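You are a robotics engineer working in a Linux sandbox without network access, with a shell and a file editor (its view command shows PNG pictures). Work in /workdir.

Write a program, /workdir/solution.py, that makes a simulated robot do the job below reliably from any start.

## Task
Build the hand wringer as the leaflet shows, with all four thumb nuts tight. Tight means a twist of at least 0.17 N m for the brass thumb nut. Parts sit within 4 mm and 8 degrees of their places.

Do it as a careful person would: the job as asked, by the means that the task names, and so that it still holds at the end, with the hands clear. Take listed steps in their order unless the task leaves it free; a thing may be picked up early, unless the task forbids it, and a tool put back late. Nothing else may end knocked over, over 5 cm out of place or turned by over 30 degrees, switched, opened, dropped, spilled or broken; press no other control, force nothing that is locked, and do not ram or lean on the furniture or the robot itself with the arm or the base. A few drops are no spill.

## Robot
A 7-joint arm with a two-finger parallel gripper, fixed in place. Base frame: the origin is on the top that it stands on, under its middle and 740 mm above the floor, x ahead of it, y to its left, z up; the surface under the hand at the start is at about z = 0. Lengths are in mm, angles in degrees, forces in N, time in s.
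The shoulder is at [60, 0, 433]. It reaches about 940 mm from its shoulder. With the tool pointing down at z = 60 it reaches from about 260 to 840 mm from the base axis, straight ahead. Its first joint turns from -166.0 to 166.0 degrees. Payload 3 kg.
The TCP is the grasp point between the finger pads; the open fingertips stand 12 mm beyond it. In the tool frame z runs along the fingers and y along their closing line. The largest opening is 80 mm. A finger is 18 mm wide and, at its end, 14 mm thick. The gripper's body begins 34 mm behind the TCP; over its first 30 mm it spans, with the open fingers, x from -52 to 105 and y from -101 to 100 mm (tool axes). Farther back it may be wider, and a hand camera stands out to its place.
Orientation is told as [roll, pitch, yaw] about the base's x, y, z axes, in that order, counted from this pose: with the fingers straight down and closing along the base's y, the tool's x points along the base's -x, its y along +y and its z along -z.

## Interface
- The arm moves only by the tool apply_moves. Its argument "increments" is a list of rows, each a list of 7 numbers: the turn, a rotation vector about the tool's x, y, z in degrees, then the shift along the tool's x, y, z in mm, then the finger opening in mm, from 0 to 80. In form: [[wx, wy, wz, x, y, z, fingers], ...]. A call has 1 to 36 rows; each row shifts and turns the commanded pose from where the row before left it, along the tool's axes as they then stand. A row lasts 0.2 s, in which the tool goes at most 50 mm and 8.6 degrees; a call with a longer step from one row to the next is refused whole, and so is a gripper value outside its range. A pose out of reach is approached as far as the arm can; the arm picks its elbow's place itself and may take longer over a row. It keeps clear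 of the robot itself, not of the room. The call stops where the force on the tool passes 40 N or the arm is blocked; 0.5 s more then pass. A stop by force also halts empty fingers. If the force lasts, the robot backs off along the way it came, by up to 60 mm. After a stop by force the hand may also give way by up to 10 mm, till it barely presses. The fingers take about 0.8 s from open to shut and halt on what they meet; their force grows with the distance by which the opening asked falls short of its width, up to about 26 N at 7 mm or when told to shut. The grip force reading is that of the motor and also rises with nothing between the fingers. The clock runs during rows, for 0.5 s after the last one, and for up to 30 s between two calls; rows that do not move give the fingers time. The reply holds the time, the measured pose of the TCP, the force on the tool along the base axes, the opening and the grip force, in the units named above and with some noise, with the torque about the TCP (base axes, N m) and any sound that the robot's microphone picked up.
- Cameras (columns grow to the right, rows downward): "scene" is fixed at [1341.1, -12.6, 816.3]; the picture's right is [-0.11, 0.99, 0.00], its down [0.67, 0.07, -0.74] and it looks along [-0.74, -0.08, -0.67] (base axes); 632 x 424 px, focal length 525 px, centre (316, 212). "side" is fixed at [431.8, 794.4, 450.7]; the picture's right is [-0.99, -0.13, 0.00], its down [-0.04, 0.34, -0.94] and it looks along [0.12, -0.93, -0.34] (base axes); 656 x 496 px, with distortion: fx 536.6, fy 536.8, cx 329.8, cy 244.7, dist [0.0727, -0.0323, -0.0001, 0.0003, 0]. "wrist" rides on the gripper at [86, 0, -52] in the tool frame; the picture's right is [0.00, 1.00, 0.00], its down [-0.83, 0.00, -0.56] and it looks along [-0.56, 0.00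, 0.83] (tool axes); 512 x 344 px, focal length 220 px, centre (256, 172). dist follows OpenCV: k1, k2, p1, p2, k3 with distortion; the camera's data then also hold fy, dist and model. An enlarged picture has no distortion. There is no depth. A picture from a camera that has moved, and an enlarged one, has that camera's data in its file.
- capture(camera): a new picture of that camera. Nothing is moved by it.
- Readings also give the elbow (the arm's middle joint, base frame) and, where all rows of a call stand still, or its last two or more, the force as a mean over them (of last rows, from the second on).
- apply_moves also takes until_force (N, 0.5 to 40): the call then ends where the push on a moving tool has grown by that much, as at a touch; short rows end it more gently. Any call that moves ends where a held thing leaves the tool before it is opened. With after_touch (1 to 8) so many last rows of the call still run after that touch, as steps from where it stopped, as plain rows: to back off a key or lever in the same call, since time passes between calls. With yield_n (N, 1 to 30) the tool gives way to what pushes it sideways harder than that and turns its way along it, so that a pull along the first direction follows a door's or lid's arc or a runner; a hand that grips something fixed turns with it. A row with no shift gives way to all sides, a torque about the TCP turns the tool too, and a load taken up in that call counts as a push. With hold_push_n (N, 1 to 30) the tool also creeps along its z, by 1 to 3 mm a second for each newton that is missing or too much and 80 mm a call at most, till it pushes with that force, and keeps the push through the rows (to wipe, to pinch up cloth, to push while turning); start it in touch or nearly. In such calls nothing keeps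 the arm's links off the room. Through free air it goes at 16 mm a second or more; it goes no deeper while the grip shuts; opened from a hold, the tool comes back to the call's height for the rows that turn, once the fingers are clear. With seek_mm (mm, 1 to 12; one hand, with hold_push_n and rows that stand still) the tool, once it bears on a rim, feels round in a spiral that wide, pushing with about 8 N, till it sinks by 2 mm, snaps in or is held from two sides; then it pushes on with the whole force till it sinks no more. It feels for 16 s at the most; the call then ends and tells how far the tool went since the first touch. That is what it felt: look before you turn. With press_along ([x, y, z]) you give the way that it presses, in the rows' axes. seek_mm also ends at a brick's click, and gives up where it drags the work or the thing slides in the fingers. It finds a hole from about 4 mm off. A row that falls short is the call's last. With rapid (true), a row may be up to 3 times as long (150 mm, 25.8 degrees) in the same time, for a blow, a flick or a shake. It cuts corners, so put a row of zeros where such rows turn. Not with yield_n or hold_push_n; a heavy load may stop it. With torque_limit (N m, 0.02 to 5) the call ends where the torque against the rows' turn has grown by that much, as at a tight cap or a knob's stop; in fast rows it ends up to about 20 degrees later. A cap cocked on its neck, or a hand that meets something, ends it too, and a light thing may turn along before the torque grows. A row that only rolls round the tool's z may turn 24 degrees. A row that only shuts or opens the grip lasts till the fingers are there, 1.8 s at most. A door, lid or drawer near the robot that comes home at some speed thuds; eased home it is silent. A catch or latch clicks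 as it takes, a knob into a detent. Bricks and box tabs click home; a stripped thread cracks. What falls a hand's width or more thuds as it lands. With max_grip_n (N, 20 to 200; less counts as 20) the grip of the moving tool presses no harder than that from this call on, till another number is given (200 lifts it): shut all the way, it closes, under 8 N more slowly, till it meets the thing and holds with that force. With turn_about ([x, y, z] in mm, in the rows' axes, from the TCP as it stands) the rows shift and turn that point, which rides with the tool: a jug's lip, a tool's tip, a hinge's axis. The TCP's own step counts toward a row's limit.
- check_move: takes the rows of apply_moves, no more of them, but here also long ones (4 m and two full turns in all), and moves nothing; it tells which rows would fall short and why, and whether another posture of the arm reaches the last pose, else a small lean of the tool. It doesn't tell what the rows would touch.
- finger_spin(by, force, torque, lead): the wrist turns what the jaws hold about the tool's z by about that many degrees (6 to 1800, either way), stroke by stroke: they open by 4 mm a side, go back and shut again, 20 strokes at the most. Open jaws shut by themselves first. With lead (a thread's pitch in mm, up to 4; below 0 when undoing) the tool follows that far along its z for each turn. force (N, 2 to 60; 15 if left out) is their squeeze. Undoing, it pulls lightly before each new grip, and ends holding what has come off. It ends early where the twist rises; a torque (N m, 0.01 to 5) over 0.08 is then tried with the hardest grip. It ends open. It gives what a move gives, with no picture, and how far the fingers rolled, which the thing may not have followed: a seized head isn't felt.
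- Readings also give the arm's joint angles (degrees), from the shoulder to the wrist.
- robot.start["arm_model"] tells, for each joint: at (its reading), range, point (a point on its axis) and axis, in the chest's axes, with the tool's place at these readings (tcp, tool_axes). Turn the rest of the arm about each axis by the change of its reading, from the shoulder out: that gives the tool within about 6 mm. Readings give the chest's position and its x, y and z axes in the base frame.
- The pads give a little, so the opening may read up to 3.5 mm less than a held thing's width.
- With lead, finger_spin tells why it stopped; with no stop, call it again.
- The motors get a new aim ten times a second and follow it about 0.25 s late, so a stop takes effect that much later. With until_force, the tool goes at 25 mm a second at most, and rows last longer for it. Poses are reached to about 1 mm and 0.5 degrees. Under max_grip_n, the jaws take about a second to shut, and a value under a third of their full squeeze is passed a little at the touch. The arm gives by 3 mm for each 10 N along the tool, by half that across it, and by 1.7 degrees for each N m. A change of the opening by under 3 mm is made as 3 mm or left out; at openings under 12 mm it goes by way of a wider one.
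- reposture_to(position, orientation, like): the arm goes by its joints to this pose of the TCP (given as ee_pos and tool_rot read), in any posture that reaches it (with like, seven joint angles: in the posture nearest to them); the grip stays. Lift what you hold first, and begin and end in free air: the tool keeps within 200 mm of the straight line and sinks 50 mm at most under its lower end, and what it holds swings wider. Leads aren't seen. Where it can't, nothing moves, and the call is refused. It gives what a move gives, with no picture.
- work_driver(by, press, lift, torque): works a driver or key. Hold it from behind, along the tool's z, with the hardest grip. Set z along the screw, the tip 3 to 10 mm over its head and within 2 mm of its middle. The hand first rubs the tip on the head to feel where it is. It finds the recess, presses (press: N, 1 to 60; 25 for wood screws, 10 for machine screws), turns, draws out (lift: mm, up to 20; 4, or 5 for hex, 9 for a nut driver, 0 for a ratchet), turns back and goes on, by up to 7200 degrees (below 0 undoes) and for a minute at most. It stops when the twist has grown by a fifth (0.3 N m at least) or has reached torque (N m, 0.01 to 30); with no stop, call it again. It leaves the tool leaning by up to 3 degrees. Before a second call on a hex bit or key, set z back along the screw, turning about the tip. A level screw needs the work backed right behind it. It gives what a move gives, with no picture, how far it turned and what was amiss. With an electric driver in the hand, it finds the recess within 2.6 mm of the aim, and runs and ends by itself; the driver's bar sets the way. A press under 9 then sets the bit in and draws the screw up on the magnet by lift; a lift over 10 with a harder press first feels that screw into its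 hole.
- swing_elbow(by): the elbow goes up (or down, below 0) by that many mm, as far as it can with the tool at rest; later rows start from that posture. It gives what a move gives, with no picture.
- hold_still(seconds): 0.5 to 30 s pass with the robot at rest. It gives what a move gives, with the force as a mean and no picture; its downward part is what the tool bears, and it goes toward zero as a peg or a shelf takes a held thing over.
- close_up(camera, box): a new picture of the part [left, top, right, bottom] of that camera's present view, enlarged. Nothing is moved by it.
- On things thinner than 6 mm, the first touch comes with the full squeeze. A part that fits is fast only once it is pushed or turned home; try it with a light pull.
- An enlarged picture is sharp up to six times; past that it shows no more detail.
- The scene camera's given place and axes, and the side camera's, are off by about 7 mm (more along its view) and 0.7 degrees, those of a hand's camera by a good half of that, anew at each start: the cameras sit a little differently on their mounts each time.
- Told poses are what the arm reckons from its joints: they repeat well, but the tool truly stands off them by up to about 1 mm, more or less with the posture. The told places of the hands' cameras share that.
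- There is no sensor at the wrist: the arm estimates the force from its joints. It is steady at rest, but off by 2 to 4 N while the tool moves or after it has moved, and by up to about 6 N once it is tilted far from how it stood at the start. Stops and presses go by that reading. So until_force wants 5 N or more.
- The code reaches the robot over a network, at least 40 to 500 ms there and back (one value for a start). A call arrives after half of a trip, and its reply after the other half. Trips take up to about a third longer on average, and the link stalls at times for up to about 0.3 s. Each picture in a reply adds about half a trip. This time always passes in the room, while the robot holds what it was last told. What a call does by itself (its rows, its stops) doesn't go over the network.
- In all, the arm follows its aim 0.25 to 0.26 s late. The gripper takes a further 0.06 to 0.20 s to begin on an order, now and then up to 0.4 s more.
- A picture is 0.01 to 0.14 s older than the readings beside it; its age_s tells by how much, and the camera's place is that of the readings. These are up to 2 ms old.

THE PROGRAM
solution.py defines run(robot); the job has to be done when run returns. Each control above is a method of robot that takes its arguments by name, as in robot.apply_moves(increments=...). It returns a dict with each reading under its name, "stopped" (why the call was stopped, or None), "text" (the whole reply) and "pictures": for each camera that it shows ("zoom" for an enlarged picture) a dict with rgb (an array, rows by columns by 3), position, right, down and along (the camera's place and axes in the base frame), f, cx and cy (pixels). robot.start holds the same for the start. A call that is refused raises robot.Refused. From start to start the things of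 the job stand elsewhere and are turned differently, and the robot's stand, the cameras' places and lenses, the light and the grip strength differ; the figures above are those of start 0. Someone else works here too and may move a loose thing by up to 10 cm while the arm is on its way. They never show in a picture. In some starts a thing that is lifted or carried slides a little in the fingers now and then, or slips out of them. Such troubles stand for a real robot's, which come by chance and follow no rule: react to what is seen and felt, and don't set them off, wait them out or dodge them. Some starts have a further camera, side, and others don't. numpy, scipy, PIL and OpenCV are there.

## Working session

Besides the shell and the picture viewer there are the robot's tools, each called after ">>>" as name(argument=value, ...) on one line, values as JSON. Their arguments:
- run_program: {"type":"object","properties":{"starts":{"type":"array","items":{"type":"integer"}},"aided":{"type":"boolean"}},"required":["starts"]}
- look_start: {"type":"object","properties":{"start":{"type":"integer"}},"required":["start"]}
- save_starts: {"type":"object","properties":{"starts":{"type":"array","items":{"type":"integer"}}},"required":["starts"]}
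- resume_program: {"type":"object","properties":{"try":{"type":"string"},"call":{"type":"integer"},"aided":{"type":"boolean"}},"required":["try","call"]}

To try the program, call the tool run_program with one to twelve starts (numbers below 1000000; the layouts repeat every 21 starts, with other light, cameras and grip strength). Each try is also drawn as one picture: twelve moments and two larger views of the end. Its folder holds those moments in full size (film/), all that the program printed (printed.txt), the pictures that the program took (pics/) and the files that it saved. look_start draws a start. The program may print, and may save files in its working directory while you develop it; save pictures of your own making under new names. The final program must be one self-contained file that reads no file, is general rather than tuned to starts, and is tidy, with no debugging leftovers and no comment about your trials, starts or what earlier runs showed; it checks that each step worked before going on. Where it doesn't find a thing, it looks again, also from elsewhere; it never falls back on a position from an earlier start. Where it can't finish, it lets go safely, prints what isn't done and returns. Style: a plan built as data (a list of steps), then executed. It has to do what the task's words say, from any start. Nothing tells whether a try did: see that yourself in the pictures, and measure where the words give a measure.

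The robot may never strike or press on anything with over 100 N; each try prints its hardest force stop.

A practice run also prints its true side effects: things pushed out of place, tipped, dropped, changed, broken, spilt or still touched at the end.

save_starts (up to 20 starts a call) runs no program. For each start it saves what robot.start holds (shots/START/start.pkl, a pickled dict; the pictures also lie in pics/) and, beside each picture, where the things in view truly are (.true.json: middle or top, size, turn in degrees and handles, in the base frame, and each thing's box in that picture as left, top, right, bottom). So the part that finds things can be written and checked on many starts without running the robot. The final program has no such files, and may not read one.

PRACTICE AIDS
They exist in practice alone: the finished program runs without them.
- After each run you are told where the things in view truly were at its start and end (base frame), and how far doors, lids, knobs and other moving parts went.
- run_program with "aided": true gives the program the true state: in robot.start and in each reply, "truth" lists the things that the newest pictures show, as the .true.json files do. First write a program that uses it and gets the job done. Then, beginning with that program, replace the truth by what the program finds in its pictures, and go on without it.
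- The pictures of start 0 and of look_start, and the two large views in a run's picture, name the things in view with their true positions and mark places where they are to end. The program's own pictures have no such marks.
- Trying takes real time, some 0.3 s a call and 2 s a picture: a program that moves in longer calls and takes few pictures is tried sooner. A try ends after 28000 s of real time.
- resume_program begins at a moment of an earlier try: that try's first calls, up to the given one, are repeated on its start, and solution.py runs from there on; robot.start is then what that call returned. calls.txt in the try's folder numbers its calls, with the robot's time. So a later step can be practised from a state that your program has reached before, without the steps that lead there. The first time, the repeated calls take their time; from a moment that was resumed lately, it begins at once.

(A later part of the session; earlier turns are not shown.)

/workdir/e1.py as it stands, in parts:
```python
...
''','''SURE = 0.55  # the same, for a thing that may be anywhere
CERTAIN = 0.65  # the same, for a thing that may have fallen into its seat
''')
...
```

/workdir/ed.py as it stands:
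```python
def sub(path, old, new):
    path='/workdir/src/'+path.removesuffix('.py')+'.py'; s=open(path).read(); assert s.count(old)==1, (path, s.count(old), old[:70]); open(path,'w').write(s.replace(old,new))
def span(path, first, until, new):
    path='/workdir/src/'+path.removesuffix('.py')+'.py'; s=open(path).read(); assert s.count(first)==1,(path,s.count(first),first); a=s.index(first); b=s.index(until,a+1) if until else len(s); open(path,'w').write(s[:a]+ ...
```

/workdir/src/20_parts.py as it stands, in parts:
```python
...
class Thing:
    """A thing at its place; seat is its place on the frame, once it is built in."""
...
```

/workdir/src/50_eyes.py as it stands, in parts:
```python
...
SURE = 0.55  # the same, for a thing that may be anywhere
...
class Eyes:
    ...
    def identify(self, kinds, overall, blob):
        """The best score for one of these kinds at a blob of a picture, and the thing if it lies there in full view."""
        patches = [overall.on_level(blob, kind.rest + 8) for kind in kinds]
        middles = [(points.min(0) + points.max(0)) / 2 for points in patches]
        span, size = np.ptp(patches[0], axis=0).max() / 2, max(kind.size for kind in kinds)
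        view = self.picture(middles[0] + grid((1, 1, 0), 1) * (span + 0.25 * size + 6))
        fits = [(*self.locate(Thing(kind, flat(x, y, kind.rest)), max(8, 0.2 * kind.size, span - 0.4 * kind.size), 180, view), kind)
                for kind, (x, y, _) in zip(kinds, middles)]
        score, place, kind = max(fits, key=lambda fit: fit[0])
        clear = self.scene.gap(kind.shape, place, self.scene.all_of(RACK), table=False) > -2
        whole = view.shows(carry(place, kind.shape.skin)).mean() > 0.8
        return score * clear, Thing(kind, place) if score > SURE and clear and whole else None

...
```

```bash
cd /workdir; cat src/60_plan.py
```

```text
# ---------------------------------------------------------------- the plan, and how to take and to put a part

class Step(NamedTuple):
    """A part and its seat on the frame.

    It first meets the frame at the height entry and is let go at the height release, or up to slack higher,
    leaning outward by lean. A part that would hide the frame is first held aside by so much. A nut is then turned
    down its thread, which is so many mm long.
    """
    kind: Kind
    seat: tuple
    entry: float
    release: float
    slack: float
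    lean: float = 0.0
    aside: float = 0.0
    thread: float = 0.0

    def __str__(self):
        return f"{self.kind.name} at {self.seat[:2]}"


PLAN = [
    Step(TRAY, (0, 0, 10), 14, 10.5, 4.5, aside=-75),
    *(Step(LOWER_BLOCK, (a * 112, 0, 20), 125, 90, 28) for a in SIDES),
    Step(CRANK_ROLLER, (0, 0, 46), 139, 46, 14, aside=-50),
    Step(TOP_ROLLER, (0, 0, 82), 139, 82, 14, aside=-50),
    *(Step(UPPER_BLOCK, (a * 112, 0, 94), 125, 95.5, 12) for a in SIDES),
    *(Step(BUFFER, (a * 112, 0, 108), 125, 108, 6) for a in SIDES),
    *(Step(YOKE, (a * 112, 0, 125.2), 150, 125.2, 12) for a in SIDES),
    *(Step(NUT, (a * 112, b * 25, 141.2), 150, 141.5, 6, thread=6) for b in SIDES for a in SIDES),
    *(Step(BOARD, (0, b * 54, 48), 58, 53, 3.2, -b * 13, -b * 85) for b in SIDES[::-1]),
]
LIFT = 30.0
RACK_PLAY = 38.0  # how far from its place the rack may be left


class Take(NamedTuple):
    """How a thing is taken: the grip, the opening of the jaws and the posture above it."""
    cost: float
    thing: Thing
    grip: Grip
    opening: float
    joints: np.ndarray


class Put(NamedTuple):
    """How a part is built in: its turn on the frame and the posture above the frame."""
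    cost: float
    turn: float
    joints: np.ndarray


class Nudge(NamedTuple):
    """How a thing is slid under the shut finger tips: the tool's pose on it, the shift and the posture above it."""
    tool: np.ndarray
    shift: np.ndarray
    joints: np.ndarray


def standoff(kind):
    """The shift of the tool from a grip back to where the camera sees the whole part."""
    return pose((0, 0, -120 if kind.size > 100 else -65))


def clear_height(kind):
    """The height at which a part passes over the studs."""
    return STUD_TOP + 15 - kind.shape.corners[0, 2]


def unrolled(kind, grip):
    """The turn with which a part goes in: the top roller may go in at any roll, so the hand stands upright."""
    return grip.upright @ inverse(grip.tool) if kind is TOP_ROLLER else np.eye(4)


@contextlib.contextmanager
def supposing(things, motion):
    """Moves things in thought, for the time of a with block."""
    places = [thing.place for thing in things]
    for thing in things:
        thing.place = motion @ thing.place
    try:
        yield
    finally:
        for thing, place in zip(things, places):
            thing.place = place


class Planner:
    """Chooses grips and postures that the arm reaches without touching anything; failed lists grips' poses that did not do."""

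    def __init__(self, arm, scene):
        self.arm, self.scene = arm, scene
        self.failed = []

    def beside(self, more=(), without=()):
        """A planner for the scene with some things added and some left out."""
        return Planner(self.arm, Scene(self.arm, [t for t in self.scene.things if t not in without] + list(more)))

    def over_seat(self, step, turn, height):
        """The place of a part on its way into its seat."""
        x, y, _ = step.seat
        return self.scene.frame.place @ twist((x, y, height, step.lean, 0, 0)) @ flat(0, 0, 0, turn)

    def follow(self, tools, opening, skip):
        """The cost of going through these poses and the posture at the last one, or None."""
        if any(self.scene.gap(hand_shape(round(opening)), tool, skip) < 1.2 for tool in tools[1:]):
            return None
        cost, joints = 0.0, None
        for tool in tools:
            joints = self.arm.posture(tool) if joints is None else self.arm.solve(tool, joints)
            if joints is None or self.scene.elbow_room(joints) < 8:
                return None
            play = np.minimum(joints - self.arm.low, self.arm.high - joints)
            if play[6] < 4:
                return None
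            cost += np.maximum(0, 12 - play).sum()
        return cost, joints

    def toll(self, tool):
        """What a pose of the tool costs for being like those that have failed."""
        return sum(20 * (abs(tool[:3, 1] @ other[:3, 1]) > 0.9) + 25 * (sum(apart(tool, other)) < 6)
                   for other in self.failed if apart(tool, other)[0] < 30)

    def take(self, thing, grip):
        tool = thing.place @ grip.tool
        for play in (12, 8, 5):
            opening = min(80.0, grip.width + play)
            hand = hand_shape(round(opening))
            fitting = carry(tool, hand.hull)[:, 2].min() > 1.5 and hand.gap(thing.kind.shape, inverse(grip.tool), 1) > 0
            if fitting and (gap := self.scene.gap(hand, tool, [thing], table=False)) > 2:
                above = tool @ standoff(thing.kind)
                way = self.follow([tool, shifted(tool, LIFT * Z), between(tool, above, 0.5), above], opening, [thing])
                cost = grip.cost + 3 * max(0, 8 - gap) + 2 * (12 - play) + self.toll(tool)
                take = way and Take(cost + way[0], thing, grip, opening, way[1])
                return take if take and (not grip.swivel or self.turnover(take)) else None
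        return None

    def best_take(self, thing, grips):
        best = None
        for grip in sorted(grips, key=lambda grip: grip.cost):
            take = self.take(thing, grip) if best is None or grip.cost < best.cost else None
            if take and (best is None or take.cost < best.cost):
                best = take
        return best

    def any_take(self, thing):
        """The best way to take a thing that is only to be laid elsewhere, or None."""
        kind = thing.kind
        return self.best_take(thing, kind.grips) or self.best_take(thing, HAULS if kind in ROLLERS else holds(kind))

    def puts(self, step, grip, skip):
        """The ways to build in a part that is held with this grip."""
        opening = grip.width + 5
        for turn in np.arange(0, 360, step.kind.period or 15):
            tools = [self.over_seat(step, turn, height) @ unrolled(step.kind, grip) @ grip.tool
                     for height in (step.release, step.entry + 5, clear_height(step.kind))]
            gap = self.scene.gap(hand_shape(round(opening)), tools[0], skip)
            way = gap > 0.7 and self.follow(tools, opening, skip)
            if way:
                yield Put(way[0] + 3 * max(0, 5 - gap), turn, way[1])

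    def ways(self, step):
        """The best way to take a loose part that also lets the arm build it in, or None."""
        things, best, known = self.scene.loose(step.kind), None, {}
        for grip, thing in sorted(itertools.product(step.kind.grips, things), key=lambda pair: pair[0].cost):
            if best and grip.cost >= best.cost:
                break
            take = self.take(thing, grip)
            if take is None:
                continue
            like = grip if step.kind.period else next(g for g in step.kind.grips if g.pitch == grip.pitch)
            if like not in known:
                known[like] = list(self.puts(step, like, [thing]))
            for put in known[like]:
                turning = abs(take.joints[6] - self.arm.joints[6]) + abs(take.joints[6] - put.joints[6])
                cost = take.cost + put.cost + 0.03 * turning
                if best is None or cost < best.cost:
                    best = take._replace(cost=cost)
        return best

    def haul(self, step, drawn):
        """How to draw the rack on so that the arm gets at the step's roller: a take (None if it stays) and a distance.

        The rack has been drawn toward the robot by drawn so far. Returns None if no distance will do.
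        """
        riders = self.scene.riders()
        if not {step.kind, TOP_ROLLER} <= {rider.kind for rider in riders}:
            return None
        top, options = riders[1], []
        for distances in (np.arange(0, 125 - drawn, 5), np.arange(-5, -RACK_PLAY - drawn - 1, -5)):
            for distance in distances:
                with supposing(riders, pose(distance * riders[0].place[:3, 1])):
                    if distance and min(self.scene.gap(t.kind.shape, t.place, riders, table=False) for t in riders) < 5:
                        break
                    far = abs(drawn + distance) > RACK_PLAY - (4 if distance else 0)
                    toll = (30 if distance else 0) + abs(distance) / 2 + (30 if far else 0)
                    if (far and step.kind is TOP_ROLLER) or any(cost < toll for cost, _ in options):
                        continue
                    take = self.ways(step)
                    if take:
                        options.append((take.cost + toll, distance))
        for share, (_, distance) in itertools.product((1, 0.5), sorted(options)):
            if not distance:
                return None, 0
            for grip in sorted(HAULS, key=lambda grip: grip.cost):
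                takes = []
                for part in (0, 1, 0.33, 0.67):
                    with supposing(riders, pose(part * share * distance * riders[0].place[:3, 1])):
                        takes.append(self.take(top, grip) if all(takes) else None)
                if all(takes):
                    return takes[0]._replace(opening=min(take.opening for take in takes)), share * distance
        return None

    def in_the_way(self, step, drawn):
        """A thing that has to be laid elsewhere before the step can be done, or None."""
        scene, others, riders = self.scene, self.scene.strewn(), self.scene.riders()
        if any(rider.kind is step.kind for rider in riders):
            haul = self.beside(without=others).haul(step, drawn)
            with supposing(riders, pose((haul[1] if haul else 0) * riders[0].place[:3, 1])):
                return next((t for t in others if Scene(self.arm, riders).gap(t.kind.shape, t.place, table=False) < 6), None)
        parts = scene.loose(step.kind)
        for part in parts:
            if self.any_take(part):
                return part
        for part in parts:
            for other in sorted(others, key=lambda t: scene.gap(part.kind.shape, part.place, set(scene.things) - {t}, False))[:5]:
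                if other is not part and self.any_take(other) and self.beside(without=[other]).any_take(part):
                    return other
        return None

    def nudge(self, thing):
        """How to slide a hemmed-in thing to where it can be taken, or else to where it has the most room; or None."""
        def takeable(shift, choice):
            with supposing([thing], pose(0.7 * shift)):
                take = next(filter(None, (self.take(thing, grip) for grip in choice)), None)
            with supposing([thing], pose(shift)):
                return take and self.take(thing, take.grip)

        shape, scene, tools, options = thing.kind.shape, self.scene, [], []
        skin = carry(thing.place, shape.skin)
        top = skin[skin[:, 2] > skin[:, 2].max() - 0.5]
        middle = top.mean(0)
        end = top[np.linalg.norm(top - middle, axis=1).argmax()] - middle
        for share, pitch, roll, yaw in itertools.product((0, 0.4, -0.4, 0.8, -0.8), (0, 20, -20, 40), (0, 15, -15), ROUND):
            axes = spin(yaw * Z) @ DOWN @ spin((roll, pitch, 0))
            tips = grid((1, 1, 0), 1) * (9, 14, 0) @ axes.T + 12 * axes[:, 2]
            tool = pose(middle + share * end - tips[tips[:, 2] < tips[:, 2].min() + 0.5].mean(0), axes)
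            if len(tools) < 60 and (gap := scene.gap(hand_shape(0), tool, [thing])) > 2.5:
                tools += [(abs(pitch) + 2 * abs(roll) + 40 * abs(share) + 3 * max(0, 8 - gap), tool)]
        room = min(3, scene.gap(shape, thing.place, [thing], table=False) - 0.5)
        for bearing in range(0, 360, 20):
            able = [tool for _, tool in sorted(tools, key=lambda pair: pair[0])]
            for distance in range(10, 101, 10):
                shift = distance * spin(bearing * Z) @ X
                able = [tool for tool in able if scene.gap(hand_shape(0), shifted(tool, shift), [thing]) > 2.5]
                gap = scene.gap(shape, shifted(thing.place, shift), [thing], table=False)
                if not able or gap < room:
                    break
                options.append((distance, gap, shift, able))
        nearest, freest = sorted(options, key=lambda o: o[0]), sorted(options, key=lambda o: o[0] / 10 - o[1])
        for choice, order in ((thing.kind.grips, nearest), (holds(thing.kind), nearest), (None, freest)):
            for distance, _, shift, able in order:
                if not choice or (distance % 20 == 0 and takeable(shift, choice)):
                    for tool in able:
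                        way = self.follow([shifted(tool, shift), tool, *(tool @ pose(-back * Z) for back in (20, 40, 65))], 0, [thing])
                        if way:
                            return Nudge(tool, shift, way[1])
        return None

    def turnover(self, take):
        """The tool's poses that stand the far end of an upturned tray on the frame's base and lay the tray over; or None."""
        grip, frame, tools = take.grip, self.scene.frame.place, []
        across = frame @ flat(0, -26, 11, -90 * np.sign(grip.tool[0, 3]))
        for slope in range(75, -1, -15):
            angle = np.interp(slope, (0, 45, 75), (grip.swivel, -30, 0))
            tools.append(turned(across, -slope * frame[:3, 0], carry(frame, (0, 66, 11))) @ grip.swivelled(angle).tool)
        tools = [shifted(tools[0], LIFT * Z), *tools, shifted(tools[-1], LIFT * Z)]
        return tools if self.follow(tools, grip.width, [take.thing]) else None

    def later(self, kind):
        """A planner for the scene with the frame built up as far as it is when the last part of this kind is taken."""
        last = max(k for k, step in enumerate(PLAN) if step.kind is kind)
        return self.beside(Thing(step.kind, self.over_seat(step, 0, step.seat[2])) for step in PLAN[:last])

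    def astray(self):
        """A part that lies tipped or will be hemmed in by the time that it is needed, and can be taken now; or None."""
        loose = self.scene.strewn() + self.scene.riders()[1:]
        for part in self.scene.strewn():
            later = self.later(part.kind).beside(without=loose)
            if not any(later.take(part, grip) for grip in part.kind.grips) and self.any_take(part):
                return part
        return None

    def spot(self, take, bench):
        """A free place within the bench's outline to lay the thing, where it is easy to take again, or None."""
        thing, frame, riders = take.thing, self.scene.frame.place, self.scene.riders()
        grip = take.grip.swivelled(take.grip.swivel) if take.grip.swivel else take.grip
        kind, later = thing.kind, self.later(thing.kind)
        if self.scene.loose(CRANK_ROLLER) and kind not in (TRAY, LOWER_BLOCK):
            later = later.beside(Thing(t.kind, shifted(t.place, distance * riders[0].place[:3, 1]))
                                 for t in riders for distance in (35, 70))
        next_grips = [other for other in holds(kind) if other.face == grip.face] if grip.left else kind.grips
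        least = min(other.cost for other in next_grips)
        next_grips = sorted((other for other in next_grips if other.cost < least + 12),
                            key=lambda other: -abs(other.tool[:3, 1] @ grip.tool[:3, 1]))[:6]
        lay, rest = laying(kind.shape, grip), lying(kind.shape, FACES[grip.face * bool(grip.left)])
        points = carry(frame, grid((450, 300, 0), 15)) * (1, 1, 0)
        points = points[np.abs(np.linalg.norm(points - self.arm.points[0] * (1, 1, 0), axis=1) - 480) < 220]
        points = points[np.argsort(np.linalg.norm(points - thing.place[:3, 3], axis=1))][3:]
        yaws = (0, 180, 90, 270, 45, 135, 225, 315)
        places = [(flat(x, y, 0, yaw_of(frame) + yaw), None) for x, y, _ in points for yaw in yaws]
        if kind is TRAY:
            places[:0] = [(board.place @ flat(0, 0, 10, yaw), board) for yaw in yaws for board in self.scene.loose(BOARD)]
        for room, (place, under) in itertools.product((24, 14), places):
            corners = carry(place @ lay, kind.shape.corners)[:, :2]
            if not under and ((corners @ bench[:, :2].T + bench[:, 2]).max() > 0
                              or later.scene.gap(kind.shape, place @ lay, [thing], table=False) < room):
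                continue
            if under and later.scene.gap(kind.shape, place, [thing, *self.scene.loose(BOARD)], table=False) < 10:
                continue
            with supposing([thing], place @ lay @ inverse(thing.place)):
                down = self.take(thing, grip)
            with supposing([thing], place @ rest @ inverse(thing.place)):
                again = filter(None, (later.take(thing, other) for other in next_grips))
                if down and down.cost < grip.cost + 55 - room and any(other.cost < least + 48 - room for other in again):
                    return place @ lay
        return None
```

```bash
cd /workdir; python3 - <<'E'
from ed import *
sub('50_eyes','Thing(kind, place) if score > SURE and clear and whole else None','Thing(kind, place) if score > CERTAIN and clear and whole else None')
sub('50_eyes','CERTAIN = 0.65  # the same, for a thing that may have fallen into its seat','CERTAIN = 0.65  # the same, for a thing that is taken as found on the strength of one picture')
E
cat src/40_arm.py; cat debug.py
```

```text
# ---------------------------------------------------------------- the arm

WRIST = (0, 0, -207)


class Arm:
    """The arm's kinematics, its readings and its moves; aim is the pose that it was last told."""

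    def __init__(self, robot):
        self.robot = robot
        model, start = robot.start["arm_model"], robot.start
        chest = pose(start["chest position"], np.array(start["chest axes"], float).T)
        self.at, self.points = np.array(model["at"], float), carry(chest, model["point"])
        self.axes = np.array(model["axis"], float) @ chest[:3, :3].T
        self.axes /= np.linalg.norm(self.axes, axis=1, keepdims=True)
        self.end = chest @ pose(model["tcp"], Rotation.from_matrix(np.array(model["tool_axes"], float).T).as_matrix())
        self.low, self.high = np.array(model["range"], float).T + [[2], [-2]]
        self.low[3], self.low[4], self.high[4] = 35, -100, 100
        self.mid_roll, self.opening = (self.low[6] + self.high[6]) / 2, 80.0
        self.read(start)

    def read(self, reply, aim=None):
        self.tool = pose(reply["ee_pos"], Rotation.from_euler("xyz", reply["tool_rot"], degrees=True).as_matrix() @ DOWN)
        self.joints, self.width = np.array(reply["joint angles"], float), reply["width"]
        self.aim = self.tool if aim is None or reply["stopped"] or apart(aim, self.tool)[0] > 10 else aim
        self.reply, self.at_rest = reply, False
        return reply["stopped"]

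    def forward(self, joints):
        """The tool's pose at these joint angles, and a point and the direction of each joint's axis."""
        turn, shift = np.eye(3), np.zeros(3)
        points, axes = np.zeros((7, 3)), np.zeros((7, 3))
        for k in range(7):
            points[k], axes[k] = turn @ self.points[k] + shift, turn @ self.axes[k]
            turn = turn @ spin(self.axes[k] * (joints[k] - self.at[k]))
            shift = points[k] - turn @ self.points[k]
        return pose(shift, turn) @ self.end, points, axes

    def solve(self, goal, joints):
        """Joint angles near the given ones that reach the goal with the elbow upright, or None; a straight wrist may lean a little."""
        def error(q):
            tool, points, axes = self.forward(q)
            turn = cv2.Rodrigues(goal[:3, :3] @ tool[:3, :3].T)[0].ravel()
            jacobian = np.radians(np.vstack([np.cross(axes, tool[:3, 3] - points).T, 300 * axes.T]))
            return np.r_[goal[:3, 3] - tool[:3, 3], 300 * turn], jacobian

        q, damping, stiffness = np.clip(joints, self.low, self.high), 0.3, np.array([1, 1, 1, 1, 4, 1, 1.0])
        q[0], q[2] = q[0] + q[2] * np.cos(np.radians(q[1])), 0
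        miss, jacobian = error(q)
        for _ in range(40):
            if miss @ miss < 0.01:
                return q
            free = np.array([1, 1, 0, 1, 1, 1, 1.0])
            for _ in range(3):
                J = jacobian * free
                step = np.linalg.solve(J.T @ J + np.diag(damping * stiffness), J.T @ miss)
                stuck = ((q <= self.low) & (step < 0)) | ((q >= self.high) & (step > 0))
                if not stuck.any():
                    break
                free[stuck] = 0
            trial = np.clip(q + step * min(1, 25 / (np.abs(step).max() + 1e-9)), self.low, self.high)
            new_miss, new_jacobian = error(trial)
            if new_miss @ new_miss < 0.99 * miss @ miss:
                q, miss, jacobian, damping = trial, new_miss, new_jacobian, max(damping / 4, 1e-3)
            elif damping > 100:
                break
            else:
                damping *= 20
        return q if np.linalg.norm(miss[:3]) < 0.2 and np.linalg.norm(miss[3:]) < 10 else None

    def posture(self, goal):
        """Joint angles that reach the goal with the elbow upright, or None."""
        wrist = carry(goal, WRIST) - self.points[0]
        bearing = np.degrees(np.arctan2(wrist[1], wrist[0]))
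        roll = self.mid_roll + wrap(bearing - np.degrees(np.arctan2(-goal[0, 1], goal[1, 1])) - self.mid_roll)
        return self.solve(goal, np.array([bearing, 25, 0, 115, 0, 40, roll]))

    def at_ease(self, joints):
        """Whether every joint has some play left."""
        return np.minimum(joints - self.low, self.high - joints).min() > 5

    def balls(self, joints):
        """The centres of balls of LINK_RADIUS that cover the elbow and the forearm."""
        _, points, axes = self.forward(joints)
        forearm = [points[4] - along * axes[4] for along in (0, 70, 140, 210, 280)]
        return np.array([points[3], points[5] + 55 * axes[5], points[5] - 55 * axes[5], *forearm])

    def height(self, joints):
        """How high the elbow or the forearm stands."""
        return self.balls(joints)[:, 2].max()

    def slide(self, goal, mm=40.0, opening=None, **options):
        """Moves the tool straight to the goal, mm a row; returns why it was stopped, if it was."""
        self.opening = self.opening if opening is None else float(opening)
        distance, angle = apart(self.aim, goal)
        count = int(max(distance / mm, angle / min(8, mm / 3))) + 1
        poses = [between(self.aim, goal, k / count) for k in range(count + 1)]
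        steps = [inverse(a) @ b for a, b in zip(poses, poses[1:])]
        rows = [[*spin_of(step).tolist(), *step[:3, 3].tolist(), self.opening] for step in steps]
        for k in range(0, count, 36):
            if self.read(self.robot.apply_moves(increments=rows[k:k + 36], **options), poses[min(k + 36, count)]):
                break
        return self.reply["stopped"]

    def swing(self, joints):
        """Moves to a posture by the joints, or where that is refused by short slides; returns why it was stopped, if it was."""
        start, goal = self.joints, self.forward(joints)[0]
        angles = Rotation.from_matrix(goal[:3, :3] @ DOWN).as_euler("xyz", degrees=True)
        with contextlib.suppress(self.robot.Refused):
            return self.read(self.robot.reposture_to(position=goal[:3, 3].tolist(), orientation=angles.tolist(),
                                                     like=joints.tolist()), goal)
        for posture in np.linspace(start, joints, int(np.abs(joints - start).max() / 15) + 2)[1:]:
            tool = self.forward(posture)[0]
            if self.slide(tool, 15) or apart(self.tool, tool)[0] > 10:
                return self.reply["stopped"] or "it fell short"
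        return None

    def seek(self):
        """Feels round for a hole below, pressing lightly, and sinks into it."""
        self.read(self.robot.apply_moves(increments=[[0, 0, 0, 0, 0, 0, self.opening]] * 5, hold_push_n=8, seek_mm=5,
                                         press_along=(-self.tool[2, :3]).tolist()))

    def drag(self, shift):
        """Moves the tool by a shift while it presses down lightly."""
        self.slide(shifted(self.tool, shift), 4, hold_push_n=6, press_along=(-self.tool[2, :3]).tolist())
        self.aim = self.tool

    def roll(self, *strokes):
        """Rolls the tool about its z, for each stroke by so many degrees with the jaws at its opening."""
        rows = []
        for degrees, self.opening in strokes:
            count, still = int(abs(degrees) / 23.5) + 1, [0, 0, 0, 0, 0, 0, self.opening]
            rows += [still] + [[0, 0, degrees / count, 0, 0, 0, self.opening]] * count + [still] * 2
        return self.read(self.robot.apply_moves(increments=rows), self.aim @ flat(0, 0, 0, sum(s[0] for s in strokes)))

    def resists(self, torque):
        """Shuts the jaws and rolls the tool a little; tells whether this torque stopped it at once."""
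        self.jaws(0)
        self.settle()
        start = self.tool
        stopped = self.read(self.robot.apply_moves(increments=[[0, 0, 3, 0, 0, 0, 0]] * 8, torque_limit=torque))
        return bool(stopped) and apart(start, self.tool)[1] < 10

    def settle(self):
        if not self.at_rest:
            self.read(self.robot.hold_still(seconds=0.5), self.aim)
            self.at_rest = True

    def jaws(self, opening):
        self.opening = float(opening)
        self.read(self.robot.apply_moves(increments=[[0, 0, 0, 0, 0, 0, self.opening]]), self.aim)


# ---------------------------------------------------------------- what stands where, and ways between

LINK_RADIUS = 66.0
HEADROOM = 785.0  # the elbow stays this low, for the shelf over the bench
SHELF = 110.0  # and a raised wrist goes no farther than this behind the frame
WALL = 260.0


class Scene:
    """The things that are known, and how far the arm keeps from them."""

    def __init__(self, arm, things):
        self.arm, self.things = arm, list(things)

    def all_of(self, kind):
        return [thing for thing in self.things if thing.kind is kind]

    @property
    def frame(self):
        return self.all_of(FRAME)[0]

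    def loose(self, kind):
        return [thing for thing in self.all_of(kind) if thing.seat is None]

    def add(self, thing):
        """Notes a thing; the rack lies under the two rollers, with its y toward the top roller."""
        self.things.append(thing)
        rollers = [roller for kind in ROLLERS for roller in self.loose(kind) if roller.racked]
        if thing.racked and self.all_of(RACK):
            rack = self.all_of(RACK)[0]
            places = [thing.place @ flat(0, side * ROLLER_PITCH / 2, -thing.kind.rest, yaw) for side in SIDES for yaw in ALONG]
            rack.place = min(places, key=lambda place: sum(apart(place, rack.place)))
        elif len(rollers) == 2 and not self.all_of(RACK):
            crank, top = (roller.place for roller in rollers)
            side = np.sign((inverse(top) @ crank)[1, 3])
            self.things.append(Thing(RACK, levelled(top @ flat(0, side * ROLLER_PITCH / 2, 0, 90 + 90 * side), 0)))

    def riders(self):
        """The rack and the rollers on it."""
        return [*self.all_of(RACK), *(roller for kind in ROLLERS[::-1] for roller in self.loose(kind) if roller.racked)]

    def strewn(self):
        """The loose parts that are not on the rack."""
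        return [thing for thing in self.things if thing.kind.grips and thing.seat is None and not thing.racked]

    def move(self, thing, place):
        """Notes a new place of a thing, and of what lies on it or under it."""
        motion, riders = place @ inverse(thing.place), self.riders()
        for other in riders if thing in riders else [thing]:
            other.place = motion @ other.place

    def move_frame(self, place):
        self.frame.place = place
        for thing in self.things:
            if thing.seat is not None:
                thing.place = place @ thing.seat

    def look_alikes(self, view, kind):
        """The pixels of a view that known things take up which may show a kind's colour."""
        mask = np.zeros(view.rgb.shape[:2], bool)
        for thing in self.things:
            if thing.kind.colour is kind.colour or thing.kind in (STAND, LEAFLET) or (thing.kind, kind) == (CRANK_ROLLER, BOARD):
                mask |= view.silhouette(thing.kind.shape, thing.place, 1)
        return mask

    def distance(self, points):
        """How far each point keeps from the things and from the table."""
        return np.min([points[:, 2]] + [t.kind.shape.distance(carry(inverse(t.place), points)) for t in self.things], 0)

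    def gap(self, shape, place, skip=(), table=True):
        """How far a body keeps from the things and from the table, up to 30 mm."""
        gap = min(30.0, carry(place, shape.hull)[:, 2].min()) if table else 30.0
        into = inverse(place)
        for thing in self.things:
            if thing not in skip and gap > -1:
                gap = shape.gap(thing.kind.shape, into @ thing.place, gap)
        return gap

    def elbow_room(self, joints):
        """How far the elbow and the forearm keep from the table, the stand, the frame, the leaflet and the wall behind it."""
        balls = self.arm.balls(joints)
        gaps = [balls[:, 2].min() - 20, STAND.shape.distance(balls[1:5]).min() + 12]
        gaps += [FRAME.shape.distance(carry(inverse(frame.place), balls[1:5])).min() for frame in self.all_of(FRAME)]
        for leaflet in self.all_of(LEAFLET):
            points = carry(inverse(leaflet.place), balls)
            gaps += [LEAFLET.shape.distance(points).min(), WALL - points[:, 1].max()]
        return min(gaps) - LINK_RADIUS

    def clearance(self, joints, opening, load=None):
        """How far the arm, the hand and the load keep from everything."""
        tool, skip = self.arm.forward(joints)[0], [load.thing] if load else []
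        gap = min(self.elbow_room(joints), self.gap(hand_shape(round(opening)), tool, skip))
        return min(gap, self.gap(load.thing.kind.shape, tool @ load.in_hand, skip)) if load else gap

    def climb(self, joints, height, room):
        """Postures on a way of straight lines from this one up to the height, or None; room tells a posture's clearance."""
        arm = self.arm
        tool = arm.forward(joints)[0]
        outward = unit((tool[:3, 3] - arm.points[0]) * (1, 1, 0))
        rise, wanted = (height - tool[2, 3]) * Z, min(10, room(joints) - 1)
        bends = [(), (rise / 3,), (rise * 2 / 3,), (-60 * tool[:3, 2],), (40 * outward,), (80 * outward,)]
        rolls = (0, 45 * np.sign(arm.mid_roll - joints[6])) if abs(arm.mid_roll - joints[6]) > 90 else (0,)
        for roll, bend, out in itertools.product(rolls, bends, (0, 40, 80, 130)):
            if bend and bend[0] @ outward > out + 1:
                continue
            top = shifted(tool, rise + out * outward) @ flat(0, 0, 0, roll)
            corners, postures = [tool, *(shifted(tool, shift) for shift in bend), top], [joints]
            for a, b in zip(corners, corners[1:]):
                count, q = int(apart(a, b)[0] / 12) + 1, postures[-1]
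                for k in range(count):
                    q = arm.solve(between(a, b, (k + 1) / count), q)
                    if q is None or room(q) < wanted:
                        break
                else:
                    postures.append(q)
                    continue
                break
            else:
                return postures
        return None

    def route(self, goal, opening, load=None):
        """A way to the goal posture: postures to slide up through, and postures to swing to and slide down through."""
        arm = self.arm

        def room(joints):
            return self.clearance(joints, opening, load)

        @functools.cache
        def column(end, height):
            joints = (arm.joints, goal)[end]
            if not height:
                return [joints] if room(joints) > 14 else None
            return self.climb(joints, height, room) if arm.forward(joints)[0][2, 3] < height - 20 else None

        def swing_is_free(a, b, sag):
            floor = min(arm.forward(a)[0][2, 3], arm.forward(b)[0][2, 3]) - sag
            count = int(np.abs((b - a) * (1, 1, 1, 1, 0.6, 0.6, 0.4)).max() / 1.5) + 2
            ends = np.array([room(a), room(b)])
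            for share in sorted(np.arange(1, count) / count, key=lambda s: abs(s - 0.5)):
                joints = a + share * (b - a)
                wanted = min(22, (ends - 2 + count * np.array([share, 1 - share])).min())
                if arm.forward(joints)[0][2, 3] < floor or arm.height(joints) > HEADROOM + 4 or room(joints) < wanted:
                    return False
            return True

        pairs = sorted(itertools.product((0, 215, 290, 370), repeat=2), key=lambda pair: (max(pair), sum(pair)))
        for sag, heights in itertools.product((40, 120), pairs):
            up, down = column(0, heights[0]), column(1, heights[1])
            if up and down and swing_is_free(up[-1], down[-1], sag):
                return up[1:], down[::-1]
        return None


# ================================================================ DEBUG (not in the final program)
import pickle, time, traceback, os, sys
np.set_printoptions(precision=2, suppress=True, linewidth=170)
KINDS = {k.name: k for k in (FRAME, RACK, LEAFLET, STAND, TRAY, LOWER_BLOCK, UPPER_BLOCK, CRANK_ROLLER, TOP_ROLLER, BUFFER, YOKE, NUT, BOARD)}
class D:
    calls = 0; truths = []; n = 0; log = []; job = None; pic = None; quiet = 0; f = None
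def say(*a):
    if D.f is None: D.f = open('trace.txt', 'w')
    print(f'[{D.calls}]', *a, file=D.f, flush=True)
class Tap:
    def __init__(s, robot): s.r = robot; s.start = robot.start; s.Refused = robot.Refused
    def __getattr__(s, name):
        fn = getattr(s.r, name)
        def call(**k):
            D.calls += 1
            r = fn(**k)
            if r.get('truth') and name in ('capture', 'close_up'): D.truths.append((D.calls, r['truth']))
            if name in ('capture', 'close_up'): D.pic = 0 if D.pic is None else D.pic + 1
            elif name != 'hold_still':
                say('  ', name, len(k.get('increments', ())), k.get('until_force', ''), 't%.0f' % r['t'], np.array(r['ee_pos']), np.array(r['tool_rot']), 'F', np.array(r['wrist_force']), *(('T%.3f' % r['wrist_torque'][2],) if 'torque_limit' in k else ()), 'w', r['width'], 'g', r['gripper_force'], 'q', np.array(r['joint angles']).round().astype(int), (r['stopped'] or '').split('; the commanded')[0], r['text'][r['text'].find('fingers rolled'):].replace('\n', ' ')[:40] if name == 'finger_spin' else '', ' '.join(l for l in r['text'].split('\n') if 'sound' in l.lower() or 'short' in l.lower()))
            return r
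        return call
def dump(job):
    e, a = job.eyes, job.arm
    return dict(arm={k: v for k, v in vars(a).items() if k not in ('robot', 'reply')}, things=[(t.kind.name, t.place, t.seat) for t in job.scene.things],
                eyes=dict(lens=e.lens, mount=e.mount, table=e.table), wide=dict(f=e.wide.f, centre=e.wide.centre, size=e.wide.size),
                job={k: v for k, v in vars(job).items() if k not in ('robot', 'arm', 'scene', 'eyes', 'planner', 'load', 'built')}, calls=D.calls,
                built={PLAN.index(s): job.scene.things.index(t) for s, t in job.built.items()})
def restore(robot, st):
    job = Job.__new__(Job); job.robot = robot; job.load = job.trouble = None; vars(job).update(st['job'])
    a = job.arm = Arm.__new__(Arm); vars(a).update(st['arm']); a.robot = robot; a.mid_roll = (a.low[6] + a.high[6]) / 2
    if robot is not None and 'ee_pos' in robot.start: a.read(robot.start, a.aim)
    job.scene = Scene(a, [Thing(KINDS[n], p, s) for n, p, s in st['things']])
    e = job.eyes = Eyes.__new__(Eyes); vars(e).update(st['eyes']); e.robot, e.arm, e.scene = robot, a, job.scene
    e.wide = View.__new__(View); vars(e.wide).update(st['wide'])
    job.built = {PLAN[k]: job.scene.things[i] for k, i in st.get('built', {}).items()}
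    job.planner = Planner(a, job.scene); D.calls = st['calls']
    return job
_best_fit = best_fit
def overlay(view, shape, place, text):
    im = (255 * (np.ascontiguousarray(view.rgb[:, :, ::-1]) / 255.) ** 0.75).astype(np.uint8)
    for u in view.outline(shape, inverse(view.camera) @ place)[1]: cv2.circle(im, tuple(int(v) for v in np.round(u * 16)), 10, (255, 0, 255), -1, cv2.LINE_AA, 4)
    cv2.putText(im, text, (4, 14), 0, 0.5, (0, 255, 255), 1); return im
def best_fit(shape, view, guesses, *a, **k):
    t0 = time.time(); score, place = _best_fit(shape, view, guesses, *a, **k); views = [view]
    name = next(n for n, kk in KINDS.items() if kk.shape is shape)
    g = guesses[len(guesses) // 2]; d = inverse(g) @ place
    say('fit', D.n, name, 'pic', D.pic, 'score %.2f' % score, 'at', place[:3, 3], 'yaw %.1f' % yaw_of(place), *(('up', place[2, :3]) if len(views) > 1 else ('d', d[:3, 3], spin_of(d))), '%.1fs' % (time.time() - t0))
    os.makedirs('fits', exist_ok=True); cv2.imwrite('fits/%03d.jpg' % D.n, np.hstack([overlay(v, shape, place, '%d %s %.2f' % (D.n, name, score)) for v in views]))
    if len(views) == 1:
        D.log.append(dict(args=(guesses, a, k), n=D.n, name=name, pic=D.pic, score=score, place=place, guess=g, told=view.told, camera=view.camera,
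                      covers=[(next((n for n, kk in KINDS.items() if kk.shape is s), 'hand'), p) for s, p in view.covers], width=D.job.arm.width if D.job else 0,
                      table=D.job.eyes.table if D.job else None))
    D.n += 1
    return score, place
_tumbled, _carve = fit_tumbled, carve
def carve(kind, views, point, scene):
    vs = [dict(rgb=v.rgb, f=v.f, centre=v.centre, camera=v.camera, table=v.table.astype(np.float16), width=D.job.arm.width, covers=[(next((n for n, kk in KINDS.items() if kk.shape is s), 'hand'), p) for s, p in v.covers]) for v in views]
    pickle.dump(dict(kind=kind.name, views=vs, point=point), open('exam%03d_%d.pkl' % (D.n, D.calls), 'wb'))
    r = _carve(kind, views, point, scene)
    if r is None: say('examine', kind.name, 'nothing at', point)
    return r
def fit_tumbled(kind, views, point, *a):
    t0 = time.time(); r = _tumbled(kind, views, point, *a)
    say('examine', D.n, kind.name, len(views), 'score %.2f' % r[0], carry(r[1], kind.shape.middle).round(1), 'up', r[1][2, :3], '%.0fs' % (time.time() - t0))
    for t in (D.truths[-1][1] if D.truths else []):
        if np.linalg.norm(np.array(t['centre']) - point) < 5 + kind.size / 4: say('   truth', t['name'], t['centre'], 'tilt', t.get('tilt'))
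    os.makedirs('fits', exist_ok=True); cv2.imwrite('fits/%03d.jpg' % D.n, np.hstack([overlay(v, kind.shape, r[1], '%d %s %.2f' % (D.n, kind.name, r[0])) for v in views])); D.n += 1
    return r
_cal = Eyes.calibrate
def cal(self, views):
    r = _cal(self, views); say('calibrate', len(views), 'share %.2f' % r, 'mount', self.mount[:3, 3], spin_of(self.mount), 'frame', self.scene.frame.place[:3, 3], yaw_of(self.scene.frame.place)); return r
Eyes.calibrate = cal
_init = Setback.__init__
def sb(self, *a): _init(self, *a); say('SETBACK', *a)
Setback.__init__ = sb
_seated = Eyes.seated
def seated(self, thing):
    r = _seated(self, thing); say('inspect', thing.kind.name, np.array(r)); return r
Eyes.seated = seated
def print(*a, **k):
    if 'file' in k: __builtins__['print'](*a, **k) if isinstance(__builtins__, dict) else __builtins__.print(*a, **k)
    else: sys.stdout.write('[%d s%s] %s\n' % (D.calls, getattr(D, 'k', ''), ' '.join(map(str, a))[:400]))
INJECT = float(os.environ.get('INJ', INJ))
_lift, _tighten = Job.lift, Job.tighten
D.drops = collections.Counter()
def lift(self):
    _lift(self)
    if not INJECT or D.drops[D.k] or D.rng.random() > INJECT: return
    D.drops[D.k] += 1; arm, rng = self.arm, D.rng
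    up = rng.choice([0, 10, 30, 60, 100]); side = np.r_[rng.normal(size=2), 0]
    over = rng.random() < 0.15 and self.load.grip in PLAN[D.k].kind.grips
    if over:
        put = min(self.planner.puts(PLAN[D.k], self.load.grip, [self.load.thing]), key=lambda p: p.cost, default=None)
        if put: self.travel(put.joints); self.move(shifted(arm.tool, 12 * side)); up = 0
    if up: self.move(shifted(arm.tool, up * Z))
    w = arm.width + 3.5; step = arm.tool[:3, :3].T @ (side * (0 if up == 0 else 2.5) + 6 * Z); rv = rng.normal(size=3) * (1.0 if up else 0.3)
    rows = [[*rv.tolist(), *step.tolist(), o] for o in (0, w, w + 1, w + 1, w + 1)] + [[0, 0, 0, 0, 0, 0, 0]] * 3
    say('INJECT', self.load.thing.kind.name, 'up', up, 'over', over); print('inject', self.load.thing.kind.name, up, 'over' * bool(over))
    arm.read(self.robot.apply_moves(increments=rows))
    if arm.width > 3: arm.jaws(w + 5); arm.jaws(0)
    arm.jaws(0); self.check(None)
Job.lift = lift
def tighten(self, step):
    if not INJECT: return _tighten(self, step)
Job.tighten = tighten
_resists = Arm.resists
def resists(self, torque):
    r = _resists(self, torque); t1 = self.reply['wrist_torque'][2]; self.settle(); say('twist', r, t1, self.reply['wrist_torque'][2], 'g', self.reply['gripper_force']); return r
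Arm.resists = resists
_itw = Planner.in_the_way
def itw(self, *a):
    pickle.dump(dump(D.job), open(f'stateR{D.calls}.pkl', 'wb')); r = _itw(self, *a); say('in_the_way', r and r.kind.name); return r
if __name__ != 'x' and UPTO != 99: Planner.in_the_way = itw
_run = run
def run(robot):
    tap = Tap(robot); t0 = time.time(); D.rng = np.random.default_rng(int(robot.start['pictures']['wrist']['rgb'].sum()) if robot.start.get('pictures', {}).get('wrist') else 0)
    try:
        if RESUME:
            job = D.job = restore(tap, pickle.load(open(f'/workdir/runs/{RESUME[0]}/state{RESUME[1]}.pkl', 'rb')))
        else:
            job = D.job = Job(tap)
            if not job.persist(job.orient): return
        for k in range(RESUME[1] if RESUME else 0, UPTO + 1):
            if k == len(PLAN): job.persist(job.finish); print('DONE'); break
            pickle.dump(dump(job), open(f'state{k}.pkl', 'wb')); step = PLAN[k]; D.k = k
            if k == UPTO: break
            say('STEP', k, step, 'real %.0f' % (time.time() - t0))
            if not (job.persist(job.fit, step) and (not step.thread or job.persist(job.tighten, step))): print('GAVE UP'); job.persist(job.finish); break
    except Exception:
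        say(traceback.format_exc()); print(traceback.format_exc()[-300:])
    finally:
        pickle.dump(D.log, open('log.pkl', 'wb')); pickle.dump(D.truths, open('truths.pkl', 'wb')); print('calls', D.calls, 'real %.0f' % (time.time() - t0))
```

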